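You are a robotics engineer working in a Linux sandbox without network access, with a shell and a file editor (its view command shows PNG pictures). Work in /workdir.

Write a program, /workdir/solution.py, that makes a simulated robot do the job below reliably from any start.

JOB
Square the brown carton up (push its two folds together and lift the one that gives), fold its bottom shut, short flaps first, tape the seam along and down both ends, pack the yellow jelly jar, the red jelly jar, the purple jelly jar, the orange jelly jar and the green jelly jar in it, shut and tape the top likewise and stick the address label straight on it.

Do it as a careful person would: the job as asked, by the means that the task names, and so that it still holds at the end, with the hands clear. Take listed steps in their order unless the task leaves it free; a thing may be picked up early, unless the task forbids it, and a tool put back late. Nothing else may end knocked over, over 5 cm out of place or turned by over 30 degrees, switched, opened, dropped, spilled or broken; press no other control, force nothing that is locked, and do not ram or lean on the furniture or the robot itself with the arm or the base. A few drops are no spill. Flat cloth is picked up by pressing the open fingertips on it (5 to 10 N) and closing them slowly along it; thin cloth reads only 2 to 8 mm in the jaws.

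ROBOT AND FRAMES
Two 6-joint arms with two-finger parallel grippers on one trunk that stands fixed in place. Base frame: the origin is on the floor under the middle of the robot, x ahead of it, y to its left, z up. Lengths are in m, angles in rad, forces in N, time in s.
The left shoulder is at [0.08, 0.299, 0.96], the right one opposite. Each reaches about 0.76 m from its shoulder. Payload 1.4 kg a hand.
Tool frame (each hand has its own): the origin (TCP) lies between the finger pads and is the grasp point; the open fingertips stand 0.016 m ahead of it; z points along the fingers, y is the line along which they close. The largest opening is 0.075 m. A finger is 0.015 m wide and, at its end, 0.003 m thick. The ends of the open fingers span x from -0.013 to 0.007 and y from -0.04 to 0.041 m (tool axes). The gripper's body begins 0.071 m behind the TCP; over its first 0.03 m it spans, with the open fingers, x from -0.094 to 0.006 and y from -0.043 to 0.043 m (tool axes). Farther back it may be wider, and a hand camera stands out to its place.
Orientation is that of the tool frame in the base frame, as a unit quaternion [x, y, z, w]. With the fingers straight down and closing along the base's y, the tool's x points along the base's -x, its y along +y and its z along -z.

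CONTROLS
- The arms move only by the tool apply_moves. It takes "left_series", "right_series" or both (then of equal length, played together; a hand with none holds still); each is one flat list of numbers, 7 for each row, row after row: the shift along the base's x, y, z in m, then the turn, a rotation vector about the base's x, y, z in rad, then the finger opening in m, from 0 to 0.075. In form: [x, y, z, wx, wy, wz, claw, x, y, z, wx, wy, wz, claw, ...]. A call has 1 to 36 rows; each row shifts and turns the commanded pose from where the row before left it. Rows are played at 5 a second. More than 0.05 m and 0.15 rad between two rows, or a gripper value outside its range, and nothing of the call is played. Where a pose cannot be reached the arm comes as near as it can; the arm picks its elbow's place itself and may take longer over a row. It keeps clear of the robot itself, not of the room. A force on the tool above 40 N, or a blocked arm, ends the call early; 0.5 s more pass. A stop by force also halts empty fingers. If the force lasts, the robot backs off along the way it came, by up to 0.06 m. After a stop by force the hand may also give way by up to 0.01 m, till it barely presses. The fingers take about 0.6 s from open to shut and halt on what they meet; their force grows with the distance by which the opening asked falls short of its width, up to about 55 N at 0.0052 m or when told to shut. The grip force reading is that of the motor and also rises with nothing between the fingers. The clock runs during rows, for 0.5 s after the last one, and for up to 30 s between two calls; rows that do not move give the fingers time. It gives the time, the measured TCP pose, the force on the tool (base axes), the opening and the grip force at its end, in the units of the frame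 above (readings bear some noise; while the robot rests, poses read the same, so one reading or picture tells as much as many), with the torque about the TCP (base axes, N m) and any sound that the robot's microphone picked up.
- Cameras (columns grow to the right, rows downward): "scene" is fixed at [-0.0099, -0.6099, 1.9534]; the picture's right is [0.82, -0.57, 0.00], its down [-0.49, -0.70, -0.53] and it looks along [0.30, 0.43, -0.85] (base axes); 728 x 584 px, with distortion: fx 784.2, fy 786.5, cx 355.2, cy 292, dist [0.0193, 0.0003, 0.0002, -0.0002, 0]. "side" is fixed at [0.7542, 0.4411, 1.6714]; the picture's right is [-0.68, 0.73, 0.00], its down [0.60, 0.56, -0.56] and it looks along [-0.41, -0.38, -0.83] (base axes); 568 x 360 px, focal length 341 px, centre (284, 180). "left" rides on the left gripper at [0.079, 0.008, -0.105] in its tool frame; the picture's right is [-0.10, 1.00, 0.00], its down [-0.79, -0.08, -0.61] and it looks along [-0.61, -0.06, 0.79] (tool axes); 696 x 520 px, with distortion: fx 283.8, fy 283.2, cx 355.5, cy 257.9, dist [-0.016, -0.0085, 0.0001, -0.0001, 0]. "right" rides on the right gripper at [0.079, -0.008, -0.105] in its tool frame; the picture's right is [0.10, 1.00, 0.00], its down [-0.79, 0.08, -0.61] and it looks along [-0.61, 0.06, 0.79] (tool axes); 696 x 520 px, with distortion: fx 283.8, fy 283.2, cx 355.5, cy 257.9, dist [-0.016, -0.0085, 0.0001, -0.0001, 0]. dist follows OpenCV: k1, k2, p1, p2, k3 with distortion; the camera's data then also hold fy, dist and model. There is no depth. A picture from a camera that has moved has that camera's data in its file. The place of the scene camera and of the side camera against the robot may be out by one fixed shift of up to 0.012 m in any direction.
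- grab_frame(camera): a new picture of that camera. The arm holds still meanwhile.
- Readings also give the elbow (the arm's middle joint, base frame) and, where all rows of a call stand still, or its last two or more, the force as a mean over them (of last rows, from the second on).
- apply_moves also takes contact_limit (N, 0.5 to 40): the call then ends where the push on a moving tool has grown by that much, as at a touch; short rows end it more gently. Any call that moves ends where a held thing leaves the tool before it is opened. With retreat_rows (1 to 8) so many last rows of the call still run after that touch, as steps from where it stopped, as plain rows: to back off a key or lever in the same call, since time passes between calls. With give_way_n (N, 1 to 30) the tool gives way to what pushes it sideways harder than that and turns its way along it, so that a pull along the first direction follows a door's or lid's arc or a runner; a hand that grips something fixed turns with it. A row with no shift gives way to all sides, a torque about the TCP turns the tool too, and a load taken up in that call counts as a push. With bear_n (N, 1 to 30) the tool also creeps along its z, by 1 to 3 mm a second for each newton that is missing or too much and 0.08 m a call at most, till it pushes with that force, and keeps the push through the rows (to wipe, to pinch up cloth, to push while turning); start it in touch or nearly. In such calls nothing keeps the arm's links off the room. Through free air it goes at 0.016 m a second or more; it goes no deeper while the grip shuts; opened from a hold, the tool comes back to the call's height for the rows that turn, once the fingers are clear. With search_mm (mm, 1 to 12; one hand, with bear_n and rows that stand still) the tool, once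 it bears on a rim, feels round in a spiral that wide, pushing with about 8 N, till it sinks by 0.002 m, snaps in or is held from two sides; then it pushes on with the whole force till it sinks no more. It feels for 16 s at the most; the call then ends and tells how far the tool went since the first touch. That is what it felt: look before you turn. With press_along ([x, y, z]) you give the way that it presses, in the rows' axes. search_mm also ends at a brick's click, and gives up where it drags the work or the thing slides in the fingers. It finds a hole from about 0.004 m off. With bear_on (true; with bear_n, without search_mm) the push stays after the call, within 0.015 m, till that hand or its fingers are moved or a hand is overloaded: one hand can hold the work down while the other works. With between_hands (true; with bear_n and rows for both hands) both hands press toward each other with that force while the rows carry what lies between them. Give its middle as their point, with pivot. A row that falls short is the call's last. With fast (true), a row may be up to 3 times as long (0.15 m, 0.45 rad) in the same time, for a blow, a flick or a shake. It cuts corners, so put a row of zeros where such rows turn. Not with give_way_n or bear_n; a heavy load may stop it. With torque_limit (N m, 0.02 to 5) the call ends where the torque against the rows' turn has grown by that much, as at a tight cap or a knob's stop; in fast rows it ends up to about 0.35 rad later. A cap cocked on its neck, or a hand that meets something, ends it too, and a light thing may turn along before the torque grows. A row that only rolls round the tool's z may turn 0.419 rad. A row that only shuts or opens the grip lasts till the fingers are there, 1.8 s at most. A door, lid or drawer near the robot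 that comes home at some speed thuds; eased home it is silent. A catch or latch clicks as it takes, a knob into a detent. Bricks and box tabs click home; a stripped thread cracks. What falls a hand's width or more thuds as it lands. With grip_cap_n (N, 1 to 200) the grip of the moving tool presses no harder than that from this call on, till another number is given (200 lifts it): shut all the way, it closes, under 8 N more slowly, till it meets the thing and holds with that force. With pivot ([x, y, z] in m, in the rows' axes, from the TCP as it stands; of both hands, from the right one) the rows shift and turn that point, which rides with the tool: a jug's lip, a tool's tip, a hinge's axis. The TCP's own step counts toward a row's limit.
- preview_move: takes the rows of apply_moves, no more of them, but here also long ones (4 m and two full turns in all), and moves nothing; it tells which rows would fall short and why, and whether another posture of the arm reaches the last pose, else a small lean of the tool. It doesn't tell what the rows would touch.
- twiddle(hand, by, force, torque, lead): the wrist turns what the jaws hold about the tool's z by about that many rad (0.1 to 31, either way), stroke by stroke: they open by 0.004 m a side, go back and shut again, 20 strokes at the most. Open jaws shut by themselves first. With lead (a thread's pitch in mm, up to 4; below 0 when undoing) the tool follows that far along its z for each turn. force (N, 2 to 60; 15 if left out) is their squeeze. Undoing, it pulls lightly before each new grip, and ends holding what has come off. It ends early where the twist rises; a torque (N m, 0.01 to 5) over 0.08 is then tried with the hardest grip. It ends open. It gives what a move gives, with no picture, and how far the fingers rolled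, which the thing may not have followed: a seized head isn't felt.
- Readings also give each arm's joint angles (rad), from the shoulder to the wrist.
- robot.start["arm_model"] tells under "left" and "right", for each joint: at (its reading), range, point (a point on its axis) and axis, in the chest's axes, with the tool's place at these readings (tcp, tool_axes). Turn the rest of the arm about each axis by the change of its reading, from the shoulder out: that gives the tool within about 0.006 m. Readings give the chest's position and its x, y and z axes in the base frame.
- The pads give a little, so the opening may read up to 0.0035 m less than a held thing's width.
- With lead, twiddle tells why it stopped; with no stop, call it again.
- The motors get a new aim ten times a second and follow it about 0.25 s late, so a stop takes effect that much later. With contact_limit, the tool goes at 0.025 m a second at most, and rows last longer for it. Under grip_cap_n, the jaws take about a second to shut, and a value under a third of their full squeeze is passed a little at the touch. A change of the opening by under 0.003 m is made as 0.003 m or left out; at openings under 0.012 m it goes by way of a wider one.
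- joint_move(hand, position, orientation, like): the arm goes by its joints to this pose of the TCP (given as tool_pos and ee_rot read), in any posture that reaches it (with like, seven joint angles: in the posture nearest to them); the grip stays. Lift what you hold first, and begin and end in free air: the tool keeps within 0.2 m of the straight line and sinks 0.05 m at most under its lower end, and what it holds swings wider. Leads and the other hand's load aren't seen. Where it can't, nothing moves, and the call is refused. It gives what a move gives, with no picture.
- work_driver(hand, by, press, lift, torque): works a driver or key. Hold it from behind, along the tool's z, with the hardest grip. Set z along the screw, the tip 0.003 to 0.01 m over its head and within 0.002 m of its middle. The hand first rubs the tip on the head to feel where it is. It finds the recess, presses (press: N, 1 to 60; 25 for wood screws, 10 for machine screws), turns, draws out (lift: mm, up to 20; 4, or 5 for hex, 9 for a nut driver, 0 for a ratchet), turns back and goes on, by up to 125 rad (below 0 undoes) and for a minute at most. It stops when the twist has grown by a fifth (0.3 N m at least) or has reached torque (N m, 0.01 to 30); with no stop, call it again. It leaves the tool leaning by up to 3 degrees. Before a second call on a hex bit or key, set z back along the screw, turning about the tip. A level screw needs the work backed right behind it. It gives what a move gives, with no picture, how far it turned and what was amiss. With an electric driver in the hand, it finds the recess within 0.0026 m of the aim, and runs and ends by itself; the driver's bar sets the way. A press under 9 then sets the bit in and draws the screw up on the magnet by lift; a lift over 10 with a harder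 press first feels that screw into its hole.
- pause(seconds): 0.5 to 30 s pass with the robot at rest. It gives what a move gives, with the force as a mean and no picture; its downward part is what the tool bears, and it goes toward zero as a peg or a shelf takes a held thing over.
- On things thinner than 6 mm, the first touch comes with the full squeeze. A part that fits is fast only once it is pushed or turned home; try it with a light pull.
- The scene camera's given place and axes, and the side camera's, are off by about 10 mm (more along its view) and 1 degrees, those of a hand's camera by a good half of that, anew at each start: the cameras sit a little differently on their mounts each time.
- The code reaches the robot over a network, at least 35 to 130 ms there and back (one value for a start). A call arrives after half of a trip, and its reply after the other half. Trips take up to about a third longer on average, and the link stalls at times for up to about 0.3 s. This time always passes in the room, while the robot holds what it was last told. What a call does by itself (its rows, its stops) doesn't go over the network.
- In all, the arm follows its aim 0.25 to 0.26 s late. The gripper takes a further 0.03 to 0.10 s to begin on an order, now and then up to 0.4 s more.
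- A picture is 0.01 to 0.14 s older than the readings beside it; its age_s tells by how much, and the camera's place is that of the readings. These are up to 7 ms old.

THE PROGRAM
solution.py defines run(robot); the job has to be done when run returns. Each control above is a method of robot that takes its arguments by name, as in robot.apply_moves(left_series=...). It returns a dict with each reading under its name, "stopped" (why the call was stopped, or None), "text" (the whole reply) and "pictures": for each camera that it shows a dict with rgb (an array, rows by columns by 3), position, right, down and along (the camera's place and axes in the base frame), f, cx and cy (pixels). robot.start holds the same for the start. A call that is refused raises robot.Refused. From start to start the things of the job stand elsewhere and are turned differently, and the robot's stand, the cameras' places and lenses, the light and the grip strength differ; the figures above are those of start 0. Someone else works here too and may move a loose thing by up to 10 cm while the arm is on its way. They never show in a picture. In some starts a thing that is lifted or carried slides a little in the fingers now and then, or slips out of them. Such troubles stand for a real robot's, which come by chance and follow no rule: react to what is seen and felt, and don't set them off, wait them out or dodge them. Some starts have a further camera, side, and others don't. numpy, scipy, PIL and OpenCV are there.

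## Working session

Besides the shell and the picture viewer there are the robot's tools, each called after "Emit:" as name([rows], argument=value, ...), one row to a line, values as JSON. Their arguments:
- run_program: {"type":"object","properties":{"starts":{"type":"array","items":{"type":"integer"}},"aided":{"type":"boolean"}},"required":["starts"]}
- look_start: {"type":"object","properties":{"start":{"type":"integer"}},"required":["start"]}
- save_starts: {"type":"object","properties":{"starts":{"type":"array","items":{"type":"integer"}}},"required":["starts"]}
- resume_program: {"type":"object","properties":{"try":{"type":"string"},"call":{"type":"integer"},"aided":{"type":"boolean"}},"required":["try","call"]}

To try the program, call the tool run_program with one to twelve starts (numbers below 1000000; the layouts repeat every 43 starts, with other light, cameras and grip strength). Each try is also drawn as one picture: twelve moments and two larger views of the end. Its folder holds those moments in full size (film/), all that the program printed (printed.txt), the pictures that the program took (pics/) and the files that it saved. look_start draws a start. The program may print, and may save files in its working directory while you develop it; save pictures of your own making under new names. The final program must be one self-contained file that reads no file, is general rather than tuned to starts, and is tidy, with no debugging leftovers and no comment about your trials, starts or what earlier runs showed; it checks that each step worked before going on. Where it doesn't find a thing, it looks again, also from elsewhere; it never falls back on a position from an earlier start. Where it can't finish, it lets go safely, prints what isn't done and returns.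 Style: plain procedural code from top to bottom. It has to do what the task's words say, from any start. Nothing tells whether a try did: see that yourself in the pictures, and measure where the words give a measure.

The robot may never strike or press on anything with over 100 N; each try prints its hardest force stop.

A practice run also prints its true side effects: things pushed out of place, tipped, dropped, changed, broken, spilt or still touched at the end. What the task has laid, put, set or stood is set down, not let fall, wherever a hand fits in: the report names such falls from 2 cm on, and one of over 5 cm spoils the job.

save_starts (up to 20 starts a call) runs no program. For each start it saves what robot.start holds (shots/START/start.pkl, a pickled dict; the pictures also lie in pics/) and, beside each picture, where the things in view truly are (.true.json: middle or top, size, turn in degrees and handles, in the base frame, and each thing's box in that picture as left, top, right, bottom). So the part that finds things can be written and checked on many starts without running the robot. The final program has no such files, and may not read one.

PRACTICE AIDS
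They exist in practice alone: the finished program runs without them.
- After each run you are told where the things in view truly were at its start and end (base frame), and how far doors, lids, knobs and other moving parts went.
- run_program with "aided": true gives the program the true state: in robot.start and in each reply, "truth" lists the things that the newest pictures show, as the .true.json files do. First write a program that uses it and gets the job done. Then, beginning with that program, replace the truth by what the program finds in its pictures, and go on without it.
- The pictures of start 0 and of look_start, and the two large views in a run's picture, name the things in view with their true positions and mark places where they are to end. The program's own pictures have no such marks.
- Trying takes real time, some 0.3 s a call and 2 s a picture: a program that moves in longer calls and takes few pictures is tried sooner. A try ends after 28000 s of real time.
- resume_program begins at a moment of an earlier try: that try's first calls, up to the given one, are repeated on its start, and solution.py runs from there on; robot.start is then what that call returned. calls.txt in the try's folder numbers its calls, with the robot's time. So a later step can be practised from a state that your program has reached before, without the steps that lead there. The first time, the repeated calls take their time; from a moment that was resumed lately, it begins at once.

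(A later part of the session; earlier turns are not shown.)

```bash
cd /workdir && cat src/a_base.py src/b_motion.py
```

```text
from types import SimpleNamespace

import cv2
import numpy as np
from scipy import ndimage
from scipy.linalg import block_diag
from scipy.optimize import least_squares
from scipy.sparse import coo_matrix
from scipy.sparse.csgraph import connected_components
from scipy.spatial.distance import cdist
from scipy.spatial.transform import Rotation

LEFT, RIGHT, SCENE = "left", "right", "scene"
HANDS = (LEFT, RIGHT)
SIDE, OTHER = {LEFT: 1.0, RIGHT: -1.0}, {LEFT: RIGHT, RIGHT: LEFT}
EX, EY, EZ = np.eye(3)
rad = np.radians


# ---------------------------------------------------------------- small geometry

def vec(*values):
    return np.array(values, float)


def unit(v):
    return np.asarray(v, float) / np.linalg.norm(v)


def turn(rotvec):
    return Rotation.from_rotvec(rotvec).as_matrix()


def rotvec(R):
    return Rotation.from_matrix(R).as_rotvec()


def rot_x(a):
    c, s = np.cos(a), np.sin(a)
    return np.array([[1, 0, 0], [0, c, -s], [0, s, c]])


def rot_y(a):
    c, s = np.cos(a), np.sin(a)
    return np.array([[c, 0, s], [0, 1, 0], [-s, 0, c]])


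def rot_z(a):
    c, s = np.cos(a), np.sin(a)
    return np.array([[c, -s, 0], [s, c, 0], [0, 0, 1]])


def yaw_of(R):
    return np.degrees(np.arctan2(R[1, 0], R[0, 0]))


def tool_axes(z, x):
    """Tool orientation with the fingers along z and the camera's side toward x."""
    z = unit(z)
    x = unit(np.asarray(x, float) - z * np.dot(x, z))
    return np.column_stack([x, np.cross(z, x), z])


def pointing(yaw=0.0, tilt=0.0, roll=0.0):
    """Fingers down, tilted outward along the heading yaw, then rolled (degrees)."""
    return rot_z(rad(yaw)) @ rot_y(-rad(tilt)) @ np.diag([-1.0, 1.0, -1.0]) @ rot_z(-rad(roll))


# ---------------------------------------------------------------- arm kinematics
# Joints: base yaw, shoulder, elbow, wrist pitch, wrist yaw, roll.

ARM_BASE = {LEFT: vec(0.06, 0.3, 0.96), RIGHT: vec(0.06, -0.3, 0.96)}
SHOULDER, UPPER_ARM, FOREARM, WRIST = 0.02, 0.264, vec(0.245, 0, 0.06), 0.074
WRIST_TO_TCP = vec(0.044, 0, 0.1663)
TOOL_AT_ZERO = rot_y(np.pi / 2)
JOINT_LOW = vec(-2.5, -1.536, 0.035, -1.536, -1.536, -2.059)
JOINT_HIGH = vec(2.5, 2.059, 3.054, 1.536, 1.536, 2.059)
BACKLASH = rad([0.135, 0, 0, 0, 0.03, 0.035])
STIFFNESS, LEVERS = vec(80, 80, 80, 10, 10, 10), vec(0.6, 0.6, 0.55, 0.26, 0.19, 0.08)
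FLEX = rad([0.03, 0.03, 0.025, 0.25, 0.65, 0.3])
MOST_GIVE = 0.095
WIDE, TIP, NO_PUSH, NO_LOAD = 0.075, vec(0, 0, 0.016), np.zeros(6), (0.0, np.zeros(3))


def links(hand, q):
    """Shoulder, elbow and wrist with the axes of the links that follow them, then the tool's pose."""
    A = rot_z(q[0])
    shoulder, upper = ARM_BASE[hand] + A[:, 0] * SHOULDER, A @ rot_y(q[1])
    elbow, fore = shoulder + upper[:, 2] * UPPER_ARM, upper @ rot_y(q[2] - np.pi / 2)
    wrist, last = elbow + fore @ FOREARM, fore @ rot_y(q[3])
    R = last @ rot_z(q[4]) @ rot_x(q[5]) @ TOOL_AT_ZERO
    return (shoulder, upper), (elbow, fore), (wrist, last), (wrist + last[:, 0] * WRIST + R @ WRIST_TO_TCP, R)


def forward(hand, q):
    return links(hand, q)[3]


def inverse(hand, p, R):
    """Joint angles for a pose, and by how much the arm could still stretch."""
    w = p - R @ WRIST_TO_TCP - ARM_BASE[hand]
    yaw = np.arctan2(w[1], w[0])
    M = rot_z(-yaw) @ R @ TOOL_AT_ZERO.T
    side = np.arcsin(np.clip(M[1, 0], -1, 1))
    pitch = (np.arctan2(-M[2, 0], M[0, 0]) + np.pi / 2) % (2 * np.pi) - np.pi / 2
    N = (rot_y(pitch) @ rot_z(side)).T @ M
    out = np.hypot(w[0], w[1]) - WRIST * np.cos(pitch) - SHOULDER
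    up = w[2] + WRIST * np.sin(pitch)
    a, b, d = UPPER_ARM, np.linalg.norm(FOREARM), np.hypot(out, up)
    shoulder = np.pi / 2 - np.arctan2(up, out) - np.arccos(np.clip((a * a + d * d - b * b) / (2 * a * d), -1, 1))
    elbow = np.arccos(np.clip((d * d - a * a - b * b) / (2 * a * b), -1, 1)) + np.arctan2(FOREARM[2], FOREARM[0])
    q = vec(yaw, shoulder, elbow, pitch - shoulder - elbow + np.pi / 2, side, np.arctan2(N[2, 1], N[1, 1]))
    return q, a + b - d


def joint_readings(hand, reply):
    j, s = reply[hand + "_joint angles"], SIDE[hand]
    return vec(-s * j[0], j[1], j[3], j[4], s * (j[5] - np.pi / 2), -s * j[6])


def sag(q):
    """How far the links hang behind their motors under the arm's own weight."""
    forearm = q[1] + q[2] - np.pi / 2
    pitch = forearm + q[3]
    on_yaw = -0.48 * np.sin(pitch) * np.sin(q[4])
    on_pitch = np.cos(pitch) * (1.14 + 0.48 * np.cos(q[4]))
    on_elbow = on_pitch + 20.3 * (rot_y(forearm) @ FOREARM)[0]
    on_shoulder = on_elbow + 8.5 * np.sin(q[1])
    return rad([0, 0.3 + 0.03 * on_shoulder, 0.15 + 0.025 * on_elbow, 0.25 * on_pitch + 0.15 * np.tanh(on_pitch / 0.03),
                0.65 * on_yaw + 0.06 * np.tanh(on_yaw / 0.03), 0])


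# ---------------------------------------------------------------- cameras

def lens(picture):
    K = np.array([[picture["f"], 0, picture["cx"]], [0, picture.get("fy", picture["f"]), picture["cy"]], [0, 0, 1]])
    return K, np.array(picture.get("dist", np.zeros(5)), float)


def camera_axes(picture):
    return Rotation.from_matrix(np.column_stack([picture["right"], picture["down"], picture["along"]])).as_matrix()


def normalised(picture, pixels):
    K, dist = lens(picture)
    xy = cv2.undistortPoints(np.asarray(pixels, float).reshape(-1, 1, 2), K, dist).reshape(-1, 2)
    return np.column_stack([xy, np.ones(len(xy))])


def features(picture):
    grey = cv2.createCLAHE(2.0, (6, 6)).apply(cv2.cvtColor(picture["rgb"], cv2.COLOR_RGB2GRAY))
    mask = np.full(grey.shape, 255, np.uint8)
    fingers = np.array([[-105, -55], [-55, -55], [-60, 100], [50, 100], [45, -55], [95, -55],
                        [235, 110], [205, 400], [-235, 400], [-255, 110]])
    cv2.fillPoly(mask, [(fingers * picture["f"] / 284 + [picture["cx"], picture["cy"]]).astype(np.int32)], 0)
    points, descriptors = cv2.SIFT_create(1800, contrastThreshold=0.02).detectAndCompute(grey, mask)
    if len(points) < 10:
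        return np.zeros((0, 3)), np.zeros((0, 128), np.float32)
    return normalised(picture, [k.pt for k in points]), np.sqrt(descriptors / descriptors.sum(1, keepdims=True))


def matches(a, b):
    """Index pairs of the features that two pictures share and that fit one rigid motion."""
    if min(len(a[0]), len(b[0])) < 10:
        return []
    likeness = a[1] @ b[1].T
    rows, best = np.arange(len(likeness)), likeness.argmax(1)
    mutual = likeness.argmax(0)[best] == rows
    first = likeness[rows, best].copy()
    likeness[rows, best] = 0
    keep = np.flatnonzero(mutual & (1 - first < 0.6 * (1 - likeness.max(1))))
    if len(keep) < 15:
        return []
    _, fits = cv2.findEssentialMat(a[0][keep, :2], b[0][best[keep], :2], np.eye(3), cv2.RANSAC, 0.999, 0.003, 400)
    if fits is None or fits.sum() < 12:
        return []
    return [(k, best[k]) for k in keep[fits[:, 0] > 0]]


def tracks(views):
    """For each feature seen in several views: its ray in each view, and which views show it."""
    found = [features(v) for v in views]
    first = np.cumsum([0] + [len(f[0]) for f in found])
    links = np.array([(first[i] + a, first[j] + b) for i in range(len(views)) for j in range(i)
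                      for a, b in matches(found[i], found[j])], int).reshape(-1, 2)
    count, track = connected_components(coo_matrix((np.ones(len(links)), links.T), (first[-1], first[-1])), False)
    view = np.repeat(np.arange(len(views)), np.diff(first))
    rays, seen = np.ones((count, len(views), 3)), np.zeros((count, len(views)), int)
    rays[track, view] = np.vstack([f[0] for f in found])
    np.add.at(seen, (track, view), 1)
    keep = (seen.max(1) == 1) & (seen.sum(1) >= 2)
    return rays[keep], seen[keep] > 0


def hand_camera_pose(view, errors):
    """True place and axes of a hand's camera, given that arm's twelve errors."""
    q = view["joints"]
    p, R = forward(view["hand"], q + sag(q) + view["slack"] + errors[:6])
    return p + R @ (view["mount"][0] + errors[6:9]), R @ turn(errors[9:12]) @ view["mount"][1]


def solve_errors(views):
    """Bundle adjustment: the joint offsets and camera mounts under which all shared features line up."""
    n = len(views)
    rays, seen = tracks(views)
    spread = np.r_[np.tile(np.r_[rad([2, 0.2, 0.2, 4, 4, 3]), [0.004] * 3, rad([0.5] * 3)], 2),
                   np.tile([0.0003] * 3 + [0.001] * 3, n)]

    def poses(x):
        out = [hand_camera_pose(v, x[:12] if v["hand"] == LEFT else x[12:24]) for v in views]
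        own = x[24:].reshape(n, 6)
        return np.array([c for c, _ in out]) + own[:, :3], turn(own[:, 3:]) @ np.array([A for _, A in out])

    x = np.zeros(len(spread))
    for step, scale in enumerate(np.repeat([20, 8, 3, 1.5, 1.0, 0.7, 0.7], 4)):
        place, axes = poses(x)
        if step <= 16 and step % 4 == 0:
            d = np.einsum("nij,pnj->pni", axes, rays / np.linalg.norm(rays, axis=2, keepdims=True))
            across = (np.eye(3) - d[..., None] * d[..., None, :]) * seen[..., None, None]
            points = np.linalg.solve(across.sum(1) + 1e-9 * np.eye(3), (across @ place[..., None]).sum(1))[..., 0]
        offset = points[:, None] - place
        local = np.einsum("nji,pnj->pni", axes, offset)
        depth = np.maximum(local[..., 2:], 0.05)
        miss = 284 * (local[..., :2] / depth - rays[..., :2])
        size = np.linalg.norm(miss, axis=2)
        ahead = ~(seen & (local[..., 2] < 0.08)).any(1, keepdims=True)
        w = seen * ahead / np.hypot(scale, size)
        by_point = 284 * (w[..., None] / depth)[..., None] * (
            axes.transpose(0, 2, 1)[:, :2] - (local[..., :2] / depth)[..., None] * axes[:, None, :, 2])
        by_pose = np.concatenate([-by_point, np.cross(by_point, offset[:, :, None])], 3)
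        miss *= w[..., None]
        slack = np.linalg.inv(np.einsum("pnki,pnkj->pij", by_point, by_point) + 0.25 * np.eye(3))
        shared = np.einsum("pnki,pnkj->pnij", by_pose, by_point).reshape(len(rays), 6 * n, 3)
        pull = np.einsum("pnki,pnk->pi", by_point, miss)
        H = block_diag(*np.einsum("pnki,pnkj->nij", by_pose, by_pose)) - np.tensordot(shared @ slack, shared, ([0, 2], [0, 2]))
        g = np.einsum("pnki,pnk->ni", by_pose, miss).ravel() - np.einsum("pai,pi->a", shared @ slack, pull)
        chain = np.eye(6 * n, len(x), 24)
        for k in range(24):
            p, A = poses(x + 1e-5 * (np.arange(len(x)) == k))
            chain[:, k] = np.column_stack([p - place, rotvec(A @ axes.transpose(0, 2, 1))]).ravel() / 1e-5
        H = chain.T @ H @ chain + np.diag(spread ** -2)
        dx = -np.linalg.solve(H, chain.T @ g + x / spread ** 2)
        x += dx
        points -= np.einsum("pij,pj->pi", slack, pull + np.einsum("pai,a->pi", shared, chain @ dx))
    fits = seen & ahead & (size < 1.0)
    return {LEFT: x[:12], RIGHT: x[12:24]}, np.linalg.inv(H)[:24, :24], points[fits.sum(1) >= 3]


# ---------------------------------------------------------------- moving the arms
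# Poses are given as they truly are; the arm's errors are taken out on the way to the robot.

S = SimpleNamespace()


class Trouble(Exception):
    """A step did not work."""


def begin(robot):
    S.robot, S.reply, S.box, S.things = robot, robot.start, None, {}
    S.errors = {LEFT: np.zeros(12), RIGHT: np.zeros(12), SCENE: np.zeros(6)}
    S.joints = {h: joint_readings(h, S.reply) for h in HANDS}
    S.slack = {h: np.zeros(6) for h in HANDS}
    S.trim = {h: np.zeros(6) for h in HANDS}
    S.load = {h: NO_LOAD for h in HANDS}
    S.held = {h: balls() for h in HANDS}
    S.grip = {h: None for h in HANDS}
    S.adrift, S.swaying, S.packed = set(), False, {h: [] for h in HANDS}
    S.aim = {h: (None, None, WIDE, NO_PUSH) for h in HANDS}
    S.command = {h: read_pose(h) for h in HANDS}
    S.aim = {h: (*where(h), min(opening(h), WIDE), NO_PUSH) for h in HANDS}


def call(name, **arguments):
    if name == "grab_frame" and S.swaying:
        call("pause", seconds=0.5)
    reply, S.swaying = getattr(S.robot, name)(**arguments), name in ("apply_moves", "joint_move")
    S.reply = {**S.reply, **reply} if name == "grab_frame" else reply
    for h in HANDS:
        q = joint_readings(h, S.reply)
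        S.slack[h] = np.clip(S.slack[h] - (q - S.joints[h]), -BACKLASH, BACKLASH)
        S.joints[h] = q
    return reply


def read_pose(hand):
    return np.array(S.reply[hand + "_tool_pos"]), Rotation.from_quat(S.reply[hand + "_ee_rot"]).as_matrix()


def where(hand):
    q = S.joints[hand]
    return forward(hand, q + sag(q) + S.slack[hand] + S.errors[hand][:6] - FLEX * torques(hand, q, S.aim[hand][3]))


def opening(hand):
    return S.reply[hand + "_opening"]


def force(hand):
    return np.array(S.reply.get(hand + "_mean force", S.reply[hand + "_ft_force"]))


def motor_angles(hand, p, R):
    q, stretch = inverse(hand, p, R)
    return q - sag(q) - S.errors[hand][:6], stretch


def reserve(hand, p, R):
    """Least distance of any joint from its limit at this pose; below zero it is out of reach."""
    q, stretch = motor_angles(hand, p, R)
    return min((q - JOINT_LOW).min(), (JOINT_HIGH - q).min(), 8 * stretch)


def jacobian(hand, q):
    """Motion of the fingertips and turn of the hand per joint."""
    p, R = forward(hand, q)
    moved = [forward(hand, q + 1e-5 * d) for d in np.eye(6)]
    return np.column_stack([np.r_[p1 - p + (R1 - R) @ TIP, rotvec(R1 @ R.T)] for p1, R1 in moved]) / 1e-5


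def torques(hand, q, push):
    """What the joints exert to push with the fingertips and to bear the hand's load."""
    weight, middle = S.load[hand]
    lever = forward(hand, q)[1] @ (middle - TIP)
    return jacobian(hand, q).T @ (push + weight * np.r_[EZ, np.cross(lever, EZ)])


def command_for(hand, p, R, push):
    """The pose to command so that the soft arm rests at p, R while it exerts push."""
    q = motor_angles(hand, p, R)[0]
    if push.any() or S.load[hand][0]:
        give = torques(hand, q, push) * (1 / STIFFNESS + FLEX)
        q = q + give / max(1, np.linalg.norm(jacobian(hand, q)[:3] @ give) / MOST_GIVE)
    return forward(hand, np.clip(q + S.trim[hand], JOINT_LOW, JOINT_HIGH))


def pose(hand, p=None, R=None, claw=None, push=None):
    """A waypoint; what is left out stays as the hand is aimed now."""
    if push is not None and len(push) == 3:
        push = np.r_[push, 0, 0, 0]
    return tuple(old if new is None else new for old, new in zip(S.aim[hand], (p, R, claw, push)))


def blend(a, b, share):
    return a[0] + share * (b[0] - a[0]), turn(share * rotvec(b[1] @ a[1].T)) @ a[1]


def between(a, b, share):
    return *blend(a, b, share), b[2], a[3] + share * (b[3] - a[3])


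def rows_along(paths, speed):
    """Rows for hands that pass their waypoints together, at speed m/s."""
    rows, last = {h: [] for h in paths}, {h: S.aim[h] for h in paths}
    for k in range(max(map(len, paths.values()))):
        goal = {h: path[min(k, len(path) - 1)] for h, path in paths.items()}
        count = max(max(np.linalg.norm(goal[h][0] - last[h][0]) / (speed / 5), np.linalg.norm(goal[h][3] - last[h][3]) / 3,
                        np.linalg.norm(rotvec(goal[h][1] @ last[h][1].T)) / min(0.13, 0.05 + speed / 2)) for h in paths)
        count = max(1, int(np.ceil(count - 1e-6)))
        for h in paths:
            rows[h] += [between(last[h], goal[h], (i + 1) / count) for i in range(count)]
        last = goal
    return rows


def swing(hand, goal, start=None):
    """Waypoints that take the arm to a pose by turning each joint evenly."""
    q0, q1 = (inverse(hand, *w[:2])[0] for w in (start or S.aim[hand], goal))
    return [(*forward(hand, q), *goal[2:]) for q in np.linspace(q0, q1, 1 + max(1, int(abs(q1 - q0).max() / 0.25)))[1:]]


def play(rows, **options):
    """Plays the rows and tells why they were stopped, or None."""
    for first in range(0, len(next(iter(rows.values()))), 36):
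        series, commands = {}, {}
        for h in rows:
            commands[h], numbers = [S.command[h]], []
            for p, R, claw, push in rows[h][first:first + 36]:
                (p0, R0), (p1, R1) = commands[h][-1], command_for(h, p, R, push)
                share = 1 / max(1, np.linalg.norm(p1 - p0) / 0.049, np.linalg.norm(rotvec(R1 @ R0.T)) / 0.148)
                shift, spin = share * (p1 - p0), share * rotvec(R1 @ R0.T)
                commands[h].append((p0 + shift, turn(spin) @ R0))
                numbers += [*shift, *spin, np.clip(claw, 0, WIDE)]
            series[h + "_series"] = [float(v) for v in numbers]
        stopped = call("apply_moves", **series, **options)["stopped"]
        for h in rows:
            aims = [S.aim[h]] + rows[h][first:first + 36]
            S.command[h], S.aim[h] = commands[h][-1], aims[-1]
            if stopped or any(key.startswith(h + " hand out of reach") for key in S.reply):
                S.adrift.add(h)
            if stopped:
                S.command[h] = read_pose(h)
                S.aim[h], S.trim[h] = (*where(h), aims[-1][2], NO_PUSH), np.zeros(6)
        if stopped:
            return stopped
    return None


def move_both(paths, speed=0.2, **options):
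    return play(rows_along(paths, speed), **options)


def together(*steps, speed):
    return move_both({h: [step[h] for step in steps] for h in HANDS}, speed)


def move(hand, *path, speed=0.2, **options):
    return move_both({hand: path}, speed, **options)


def go(hand, p=None, R=None, claw=None, push=None, speed=0.2, **options):
    return move(hand, pose(hand, p, R, claw, push), speed=speed, **options)


def shift(hand, by, **options):
    return go(hand, S.aim[hand][0] + by, **options)


def miss(hand):
    """By how much the fingertips and the hand's turn fall short of their aim, apart from the way that it pushes."""
    (p, R), (goal, axes, _, push) = where(hand), S.aim[hand]
    short = goal - p + (axes - R) @ TIP
    if push[:3].any():
        short -= unit(push[:3]) * (short @ unit(push[:3]))
    return np.r_[short, rotvec(axes @ R.T)]


def settle(*hands, within=0.0015, most=6):
    """Nudges the motors, with up to most newtons, until friction and load no longer keep the hands off their aims."""
    for _ in range(5):
        off = [h for h in hands if np.linalg.norm(miss(h) * (1, 1, 1, 0.1, 0.1, 0.1)) > within]
        if not off:
            return
        for h in off:
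            J = jacobian(h, S.joints[h])
            trim = S.trim[h] + 0.8 * np.linalg.solve(J.T @ J + 1e-5 * np.eye(6), J.T @ miss(h))
            S.trim[h] = trim / max(1, np.max(abs(trim * STIFFNESS) / (most * LEVERS)))
        move_both({h: [S.aim[h]] * 2 for h in off})


def ease(*hands):
    """The hands stay, but push no more."""
    for hand in hands:
        S.trim[hand] = np.zeros(6)
    move_both({h: [pose(h, push=NO_PUSH)] * 2 for h in hands})


def anchor(hand):
    """In free air: makes the robot's commanded pose known again."""
    S.adrift.discard(hand)
    S.trim[hand], S.aim[hand] = np.zeros(6), (*where(hand), S.aim[hand][2], NO_PUSH)
    S.command[hand] = p, R = command_for(hand, *S.aim[hand][:2], NO_PUSH)
    call("joint_move", hand=hand, position=p.tolist(), orientation=Rotation.from_matrix(R).as_quat().tolist())


def look(camera, picture=None):
    """A picture with what is needed to place it."""
    view = dict(picture or call("grab_frame", camera=camera)["pictures"][camera], hand=camera)
    view["smooth"] = cv2.GaussianBlur(view["rgb"].astype(np.float32), (0, 0), 0.7)
    view["arms"] = np.vstack([pose_balls(h, (*where(h), opening(h))) for h in HANDS if h != camera])
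    if camera in HANDS:
        q = S.joints[camera]
        p, R = forward(camera, q)
        view.update(joints=q, slack=S.slack[camera] - FLEX * torques(camera, q, S.aim[camera][3]), claw=opening(camera),
                    mount=(R.T @ (view["position"] - p), R.T @ camera_axes(view)))
    return place_view(view)


def place_view(view):
    errors = S.errors[view["hand"]]
    if view["hand"] in HANDS:
        view["place"], view["axes"] = hand_camera_pose(view, errors)
    else:
        view["place"], view["axes"] = view["position"] + errors[:3], turn(errors[3:]) @ camera_axes(view)
    view["free"] = free_pixels(view)
    return view


# x, y, z of the left hand, its tilt outward, its lean and its roll; the right hand mirrors them.
SURVEY = [(0.29, 0.42, 1.00, -8, 0, -35), (0.29, 0.44, 0.95, 25, -15, 10), (0.43, 0.34, 1.04, 30, -15, -50),
          (0.35, 0.24, 0.95, 35, -35, -90), (0.39, 0.15, 0.97, 10, -30, -70), (0.47, 0.20, 1.02, 27, -5, 80),
          (0.37, 0.27, 0.93, 25, -10, 70), (0.24, 0.23, 0.95, 50, 25, 80), (0.30, 0.22, 1.02, 5, 10, 0)]


def survey_pose(hand, x, y, z, tilt, lean, roll):
    s = SIDE[hand]
    R = rot_z(np.arctan2(s * (y - 0.3), x - 0.06)) @ rot_y(-rad(tilt)) @ rot_x(rad(s * lean)) @ pointing() @ rot_z(rad(s * roll))
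    return vec(x, s * y, z), R, WIDE, NO_PUSH


def calibrate():
    """Looks over the table from many sides and learns the arms' errors from the pictures."""
    views = [look(h, S.robot.start["pictures"][h]) for h in HANDS]
    for entry in SURVEY:
        move_both({h: [survey_pose(h, *entry)] * 2 for h in HANDS})
        views += [look(h) for h in HANDS]
    errors, S.doubt, S.points = solve_errors(views)
    S.errors.update(errors)
    S.aim = {h: (*where(h), WIDE, NO_PUSH) for h in HANDS}
    return [place_view(v) for v in views]
```

```bash
cd /workdir && cat src/c_room.py src/d_carton.py src/e_see.py
```

```text
# ---------------------------------------------------------------- keeping clear
# The arms are balls (x, y, z, radius); everything else is boxes (middle, axes, half sizes).

def balls(*rows):
    return np.array(rows, float).reshape(-1, 4)


UPPER_BALLS = balls(*[(0, 0, z, 0.045) for z in (0.09, 0.15, 0.21, 0.264)])
FORE_BALLS = balls(*[(x, 0, 0.06, 0.036) for x in (0.03, 0.08, 0.13, 0.18)])
WRIST_BALLS = balls((0, 0.015, 0, 0.04), (0, -0.015, 0, 0.04), (0.03, 0, 0.06, 0.03), (WRIST, 0, 0.07, 0.04))
PALM_BALLS = balls(*[(x, y, -0.058, 0.02) for x in (-0.01, -0.044, -0.078) for y in (-0.028, 0.028)],
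                   *[(-0.044, 0, z, 0.036) for z in (-0.09, -0.125, -0.16, -0.185)],
                   (0.015, 0, -0.112, 0.012), (0.045, 0, -0.112, 0.012), (0.085, 0.01, -0.112, 0.024), (0.085, -0.01, -0.112, 0.024))
FINGER_BALLS = balls((0, 0.002, 0.011, 0.006), *[(x, 0.006, -0.004, 0.008) for x in (0.001, -0.014, -0.029)],
                     *[(x, 0.01, -0.022, 0.012) for x in (-0.003, -0.027, -0.05)],
                     *[(x, 0.015, -0.039, 0.016) for x in (-0.007, -0.04, -0.074)])
ROBOT_BOXES = [(vec(0, 0, 0.76), np.eye(3), vec(0.15, 0.41, 0.1)), (vec(-0.02, 0, 1.1), np.eye(3), vec(0.1, 0.12, 0.3))]


def placed(group, p, R):
    return np.column_stack([group[:, :3] @ R.T + p, group[:, 3]])


def arm_balls(hand, q, claw):
    finger = FINGER_BALLS + (0, claw / 2, 0, 0)
    tool = np.vstack([PALM_BALLS, finger, finger * (1, -1, 1, 1), S.held[hand]])
    return np.vstack([placed(g, *frame) for g, frame in zip((UPPER_BALLS, FORE_BALLS, WRIST_BALLS, tool), links(hand, q))])


def pose_balls(hand, waypoint):
    return arm_balls(hand, inverse(hand, *waypoint[:2])[0], waypoint[2])


def gaps(group, boxes, others=balls()):
    """For each ball, its distance from the nearest box or other ball."""
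    gap = np.full(group.shape[:-1], 1.0)
    for middle, axes, half in boxes:
        out = abs((group[..., :3] - middle) @ axes) - half
        gap = np.minimum(gap, np.linalg.norm(np.maximum(out, 0), axis=-1) + np.minimum(out.max(-1), 0))
    if len(others):
        apart = cdist(group[..., :3].reshape(-1, 3), others[:, :3]) - others[:, 3]
        gap = np.minimum(gap, apart.min(1).reshape(gap.shape))
    return gap - group[..., 3]


def slab(top, beyond=-1.0):
    return vec(beyond + 1, 0, top - 0.5), np.eye(3), vec(1, 2, 0.5)


def other_arm(hand):
    return pose_balls(OTHER[hand], S.aim[OTHER[hand]])


def route(hand, goal):
    """Joint angles of a short way to the goal on which every part of the arm keeps or gains room."""
    claw = max(goal[2], S.aim[hand][2])
    ends = np.array([inverse(hand, *w[:2])[0] for w in (S.aim[hand], goal)])
    groups = [([slab(S.table + CLUTTER, 0.26), slab(S.table + 0.3, BACK)], balls()), (ROBOT_BOXES, balls()),
              (carton_boxes(), balls()), ([], other_arm(hand))]
    at_ends = np.array([arm_balls(hand, q, claw) for q in ends])
    room_at_ends = [gaps(at_ends, *g) for g in groups]

    def cost(vias):
        corners = np.vstack([ends[0], vias, ends[1]])
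        steps = abs(np.diff(corners, axis=0)).max(1)
        way = np.vstack([np.linspace(a, b, 2 + int(d / 0.09))[1:] for a, b, d in zip(corners, corners[1:], steps)])
        swept = np.array([arm_balls(hand, q, claw) for q in way])
        away = np.linalg.norm(swept[:, None, :, :3] - at_ends[:, :, :3], axis=3)
        outward = np.einsum("nbi,in->nb", swept[:, 12:, :2] - ARM_BASE[hand][:2], [np.cos(way[:, 0]), np.sin(way[:, 0])])
        lack = max(0, (0.06 + swept[:, 12:, 3] - outward).max())
        for group, room in zip(groups, room_at_ends):
            need = np.minimum(0.03, (room - 0.006 + 0.15 * away).min(1))
            lack += max(0, (need - gaps(swept, *group)).max())
        return lack, steps.sum()

    low, high = JOINT_LOW + 0.15 + S.errors[hand][:6], JOINT_HIGH - 0.15 + S.errors[hand][:6]
    best = np.linspace(*ends, 4)[1:3]
    lack, length = cost(best)
    chance = np.random.default_rng(0)
    for attempt in range(600):
        if lack < 0.001 and (attempt == 0 or attempt > 40):
            break
        change = chance.normal(0, chance.choice([0.04, 0.12, 0.35]), (2, 6)) * chance.integers(0, 2, (2, 6))
        trial = np.clip(best + (change[0] if attempt % 3 == 0 else change), low, high)
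        result = cost(trial)
        if 100 * result[0] + result[1] < 100 * lack + length:
            best, (lack, length) = trial, result
    if lack > 0.012:
        raise Trouble(f"no free way for the {hand} arm")
    return np.vstack([ends[0], best, ends[1]])


def travel(hand, goal, speed=0.25):
    """Takes the hand through free air to a pose."""
    if hand in S.adrift:
        anchor(hand)
    corners = route(hand, goal)
    way = np.vstack([np.linspace(a, b, 2 + int(abs(b - a).max() / 0.12))[1:] for a, b in zip(corners, corners[1:])])
    S.trim[hand] = np.zeros(6)
    return move(hand, *[(*forward(hand, q), goal[2], NO_PUSH) for q in way], speed=speed)


# ---------------------------------------------------------------- the carton's shape
# Its frame: u along the seam, w across it, z out of the opening that is worked on, origin in that opening's middle.
# Flaps, in this order: at -u, +u (the short ones), -w, +w (the long ones); they stand at 0 and lie shut at 90 degrees.

HALF_LENGTH, HALF_WIDTH, WALL, FLAP, CARD = 0.11, 0.075, 0.101, 0.076, 0.0035
CLUTTER, BACK = 0.075, 0.7
LYING, STANDING = rot_x(np.pi / 2), np.eye(3)


def carton(x, y, table, yaw, skew, flaps, stance, under):
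    """The carton at rest on the table, with its walls and flaps as boxes."""
    across = vec(np.cos(rad(skew)), np.sin(rad(skew)), 0)
    aslant = vec(across[1], -across[0], 0)
    parts = []
    for k, (to, along, half, out) in enumerate([(-HALF_LENGTH * EX, across, HALF_WIDTH, -aslant), (HALF_LENGTH * EX, across, HALF_WIDTH, aslant),
                                                (-HALF_WIDTH * across, EX, HALF_LENGTH, -EY), (HALF_WIDTH * across, EX, HALF_LENGTH, EY)]):
        sunk = CARD * (k < 2)
        parts.append((to + out * CARD / 2 - EZ * WALL / 2, (along, EZ, out), (half, WALL / 2 - sunk)))
        for up, a, hinge in ((EZ, rad(flaps[k]), 0), (-EZ, rad(under), WALL)):
            lies, face = up * np.cos(a) - out * np.sin(a), out * np.cos(a) + up * np.sin(a)
            parts.append((to - EZ * hinge - up * sunk + face * CARD / 2 + lies * FLAP / 2, (along, lies, face), (half - 0.003, FLAP / 2)))
    axes = rot_z(rad(yaw)) @ stance
    height = CARD + (HALF_WIDTH * across[1] if stance[2, 2] < 0.5 else WALL + (FLAP - CARD) * (under < 45))
    middle = vec(x, y, table + height)
    boxes = [(middle + axes @ m, axes @ np.array(A).T, vec(*half, CARD / 2)) for m, A, half in parts]
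    return SimpleNamespace(middle=middle, axes=axes, table=table, yaw=yaw, skew=skew, flaps=np.array(flaps, float),
                           stance=stance, under=under, boxes=boxes)


def carton_boxes():
    return S.box.boxes if S.box else []


# ---------------------------------------------------------------- seeing

def project(view, points):
    """Pixels of points, and which of them the picture shows beside the arms."""
    local = (points - view["place"]) @ view["axes"]
    xy = local[..., :2] / np.maximum(local[..., 2:], 0.02)
    K, dist = lens(view)
    r2 = np.minimum((xy * xy).sum(-1, keepdims=True), 3)
    pixels = xy * (1 + dist[0] * r2 + dist[1] * r2 * r2) * (K[0, 0], K[1, 1]) + K[:2, 2]
    index = np.clip(pixels + 0.5, 0, np.array(view["free"].shape[::-1]) - 1).astype(int)
    return pixels, view["free"][index[..., 1], index[..., 0]] & (local[..., 2] > 0.03)


def free_pixels(view):
    """Where neither the arms nor the picture's border are in the way."""
    free = np.zeros(view["rgb"].shape[:2], np.uint8)
    free[4:-4, 4:-4] = 1
    around = np.vstack([np.eye(3), -np.eye(3), CORNERS / np.sqrt(3)])
    outlines = [project(dict(view, free=free), ball[:3] + around * (ball[3] * 1.1 + 0.002))[0] for ball in view["arms"]
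                if (ball[:3] - view["place"]) @ view["axes"][:, 2] > ball[3] + 0.02]
    if view["hand"] in HANDS:
        errors = S.errors[view["hand"]]
        tool = dict(view, place=view["mount"][0] + errors[6:9], axes=turn(errors[9:]) @ view["mount"][1], free=free)
        inner, outer = view["claw"] / 2 - 0.003, view["claw"] / 2 + 0.004
        finger = np.array([(0.009, inner, 0.017), (0.009, outer + 0.002, 0.017), (-0.012, inner, 0.017), (-0.09, inner, -0.04),
                           (-0.09, outer + 0.03, -0.04), (0.01, outer + 0.032, -0.038), (0.01, inner, -0.05), (0.01, outer + 0.03, -0.055)])
        palm = np.array([(x, y, z) for x in (-0.094, 0.01) for y in (-0.055, 0.055) for z in (-0.04, -0.085)])
        outlines += [project(tool, part)[0] for part in (finger, finger * (1, -1, 1), palm)]
    for outline in outlines:
        cv2.fillConvexPoly(free, cv2.convexHull(outline.astype(np.int32)), 0)
    return free > 0


def sample(image, pixels):
    flat = pixels.reshape(-1, pixels.shape[-2], 2).astype(np.float32)
    return cv2.remap(image, flat, None, cv2.INTER_LINEAR).reshape(pixels.shape[:-1] + image.shape[2:])


def grid(low, high, z, step):
    x, y = np.meshgrid(np.arange(low[0], high[0], step), np.arange(low[1], high[1], step), indexing="ij")
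    return np.stack([x, y, np.full_like(x, z)], -1)


def consensus(views, points, images):
    """For each point the median of the images over the views that show it; zero where none does."""
    layers, count = [], 0
    for view, image in zip(views, images):
        pixels, shown = project(view, points)
        layers.append(np.where(shown[..., None], sample(np.atleast_3d(image), pixels).reshape(*shown.shape, -1), np.inf).astype(np.float32))
        count = count + shown[None, ..., None]
    layers = np.sort(layers, axis=0)
    middle = np.take_along_axis(layers, np.maximum(count - 1, 0) // 2, 0) + np.take_along_axis(layers, count // 2, 0)
    return np.where(count > 0, middle / 2, 0)[0]


# An outline is a set of points on edges, the edges' directions, and boxes that can hide them.

CORNERS = np.array([(a, b, c) for a in (-1, 1) for b in (-1, 1) for c in (-1, 1)], float)
ALONG_EDGE = np.array([-0.75, -0.45, -0.15, 0.15, 0.45, 0.75])
EDGE_POINTS = np.array([np.roll([t, a, b], k) for k in range(3) for a in (-1, 1) for b in (-1, 1) for t in ALONG_EDGE])
EDGE_WAYS = np.repeat(np.eye(3), 4 * len(ALONG_EDGE), axis=0)


def box_edges(boxes, sides=2):
    count = 4 * len(ALONG_EDGE) * sides
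    return (np.vstack([m + (EDGE_POINTS[:count] * half) @ A.T for m, A, half in boxes]),
            np.vstack([EDGE_WAYS[:count] @ A.T for _, A, _ in boxes]))


def circle(middle, radius, count=24):
    a = np.linspace(0, 2 * np.pi, count, endpoint=False)
    return middle + radius * np.column_stack([np.cos(a), np.sin(a), 0 * a]), np.column_stack([-np.sin(a), np.cos(a), 0 * a])


def drum(middle, radius, half_height):
    """Boxes that fill an upright cylinder."""
    return [(middle, rot_z(a), vec(0.92 * radius, 0.38 * radius, half_height)) for a in np.arange(4) * np.pi / 4]


def outline_at(p, R, edges, boxes):
    return np.vstack([e[0] for e in edges]) @ R.T + p, np.vstack([e[1] for e in edges]) @ R.T, boxes_at(p, R, boxes)


def boxes_at(p, R, boxes):
    return [(p + R @ middle, R @ axes, half) for middle, axes, half in boxes]


def hidden(points, eye, boxes):
    out = np.zeros(len(points), bool)
    for middle, axes, half in boxes:
        start, way = (points - middle) @ axes, (eye - points) @ axes + 1e-9
        a, b = (0.0003 - half - start) / way, (half - 0.0003 - start) / way
        out |= np.maximum(np.minimum(a, b).max(1), 0) < np.minimum(np.maximum(a, b).min(1), 1)
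    return out


def across_edges(view, outline, reach):
    """The outline's visible points: which they are, their pixels, the normals there, and how much edge lies along these."""
    points, ways, boxes = outline
    pixels, shown = project(view, points)
    along = project(view, points + 0.001 * ways)[0] - pixels
    length = np.linalg.norm(along, axis=1, keepdims=True)
    keep = np.flatnonzero(shown & (length[:, 0] > 0.15) & ~hidden(points, view["place"], boxes))
    along = along[keep] / length[keep]
    normal = along[:, ::-1] * (1, -1)
    if not len(keep):
        return keep, pixels[keep], normal, np.zeros((0, 2 * reach + 1))
    line = pixels[keep, None] + np.arange(-reach - 1, reach + 2)[:, None] * normal[:, None]
    colours = np.array([sample(view["smooth"], line + t * along[:, None]) for t in (-4, -2, 0, 2, 4)])
    steps = colours[:, :, 2:] - colours[:, :, :-2]
    strength = np.maximum(np.linalg.norm(steps.mean(0), axis=2) - np.linalg.norm(steps.std(0), axis=2), 0)
    index = np.clip(line[:, 1:-1], 0, np.array(view["free"].shape[::-1]) - 1).astype(int)
    return keep, pixels[keep], normal, strength * view["free"][index[..., 1], index[..., 0]]


def support(views, outline, tolerance=1.5):
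    """Which points lie on an edge in the pictures (0 to 1), summed over the views, and in how many they are visible."""
    found, visible = np.zeros((2, len(outline[0])))
    reach = int(2 * tolerance) + 1
    for view in views:
        keep, _, _, strength = across_edges(view, outline, reach + 1)
        found[keep] += (edge_peaks(strength) * np.exp(-0.5 * (np.arange(-reach, reach + 1) / tolerance) ** 2)).max(1, initial=0)
        visible[keep] += 1
    return found, visible


def edge_peaks(strength):
    inner = strength[:, 1:-1]
    return inner ** 2 / (inner ** 2 + 36) * (inner >= np.maximum(strength[:, :-2], strength[:, 2:]))


def agreement(views, outline, tolerance=1.5):
    found, visible = support(views, outline, tolerance)
    return found.sum() / (visible.sum() + 5)


def fit_edges(views, shape, x, spread, scales=(4, 3, 3, 2, 1.5, 1.2)):
    """Tunes the numbers x, each about as far as its spread, till shape(x) lies on the pictures' edges."""
    x0, spread = np.array(x, float), np.array(spread, float)
    z = np.zeros(len(x0))
    for scale in scales:
        outline = shape(x0 + z * spread)
        moved = np.array([shape(x0 + (z + 0.01 * d) * spread)[0] for d in np.eye(len(z))])
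        reach = int(2.5 * scale) + 1
        offsets, slopes, peaks = np.arange(-reach, reach + 1), [], []
        for view in views:
            keep, pixels, normal, strength = across_edges(view, outline, reach + 1)
            slopes.append(np.einsum("kni,ni->nk", project(view, moved[:, keep])[0] - pixels, normal) / 0.01)
            peaks.append(edge_peaks(strength))
        slopes, peaks, change = np.vstack(slopes), np.vstack(peaks), np.zeros(len(z))
        for _ in range(4):
            weight = peaks * np.exp(-0.5 * ((offsets - (slopes @ change)[:, None]) / scale) ** 2)
            weight /= (weight.sum(1, keepdims=True) + 0.25) * (scale + 2) ** 2
            change = np.linalg.solve(slopes.T @ (slopes * weight.sum(1, keepdims=True)) + np.eye(len(z)), slopes.T @ (weight @ offsets) - z)
        z += change
    return x0 + z * spread, agreement(views, shape(x0 + z * spread))


def best_matches(layers, points, pattern, yaws, count):
    """Slides and turns a pattern (for each top-down layer, rows of x, y and weight); gives x, y, yaw and score of its best places."""
    step = points[1, 0, 0] - points[0, 0, 0]
    size = int(max(np.hypot(*rows[:, :2].T).max() for rows in pattern) / step) + 2
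    best, best_yaw = np.full((2, *points.shape[:2]), -1.0)
    for yaw in yaws:
        score = 0
        for layer, rows in zip(layers, pattern):
            kernel = np.zeros((2 * size + 1, 2 * size + 1), np.float32)
            np.add.at(kernel, tuple(np.round(rows[:, :2] @ rot_z(rad(yaw))[:2, :2].T / step).astype(int).T + size), rows[:, 2])
            score = score + cv2.filter2D(layer.astype(np.float32), -1, kernel, borderType=cv2.BORDER_CONSTANT)
        best_yaw[score > best], best = yaw, np.maximum(best, score)
    peaks = np.dstack([points[..., :2], best_yaw, best])[best == ndimage.maximum_filter(best, 7)]
    return peaks[np.argsort(-peaks[:, 3])[:count]]
```

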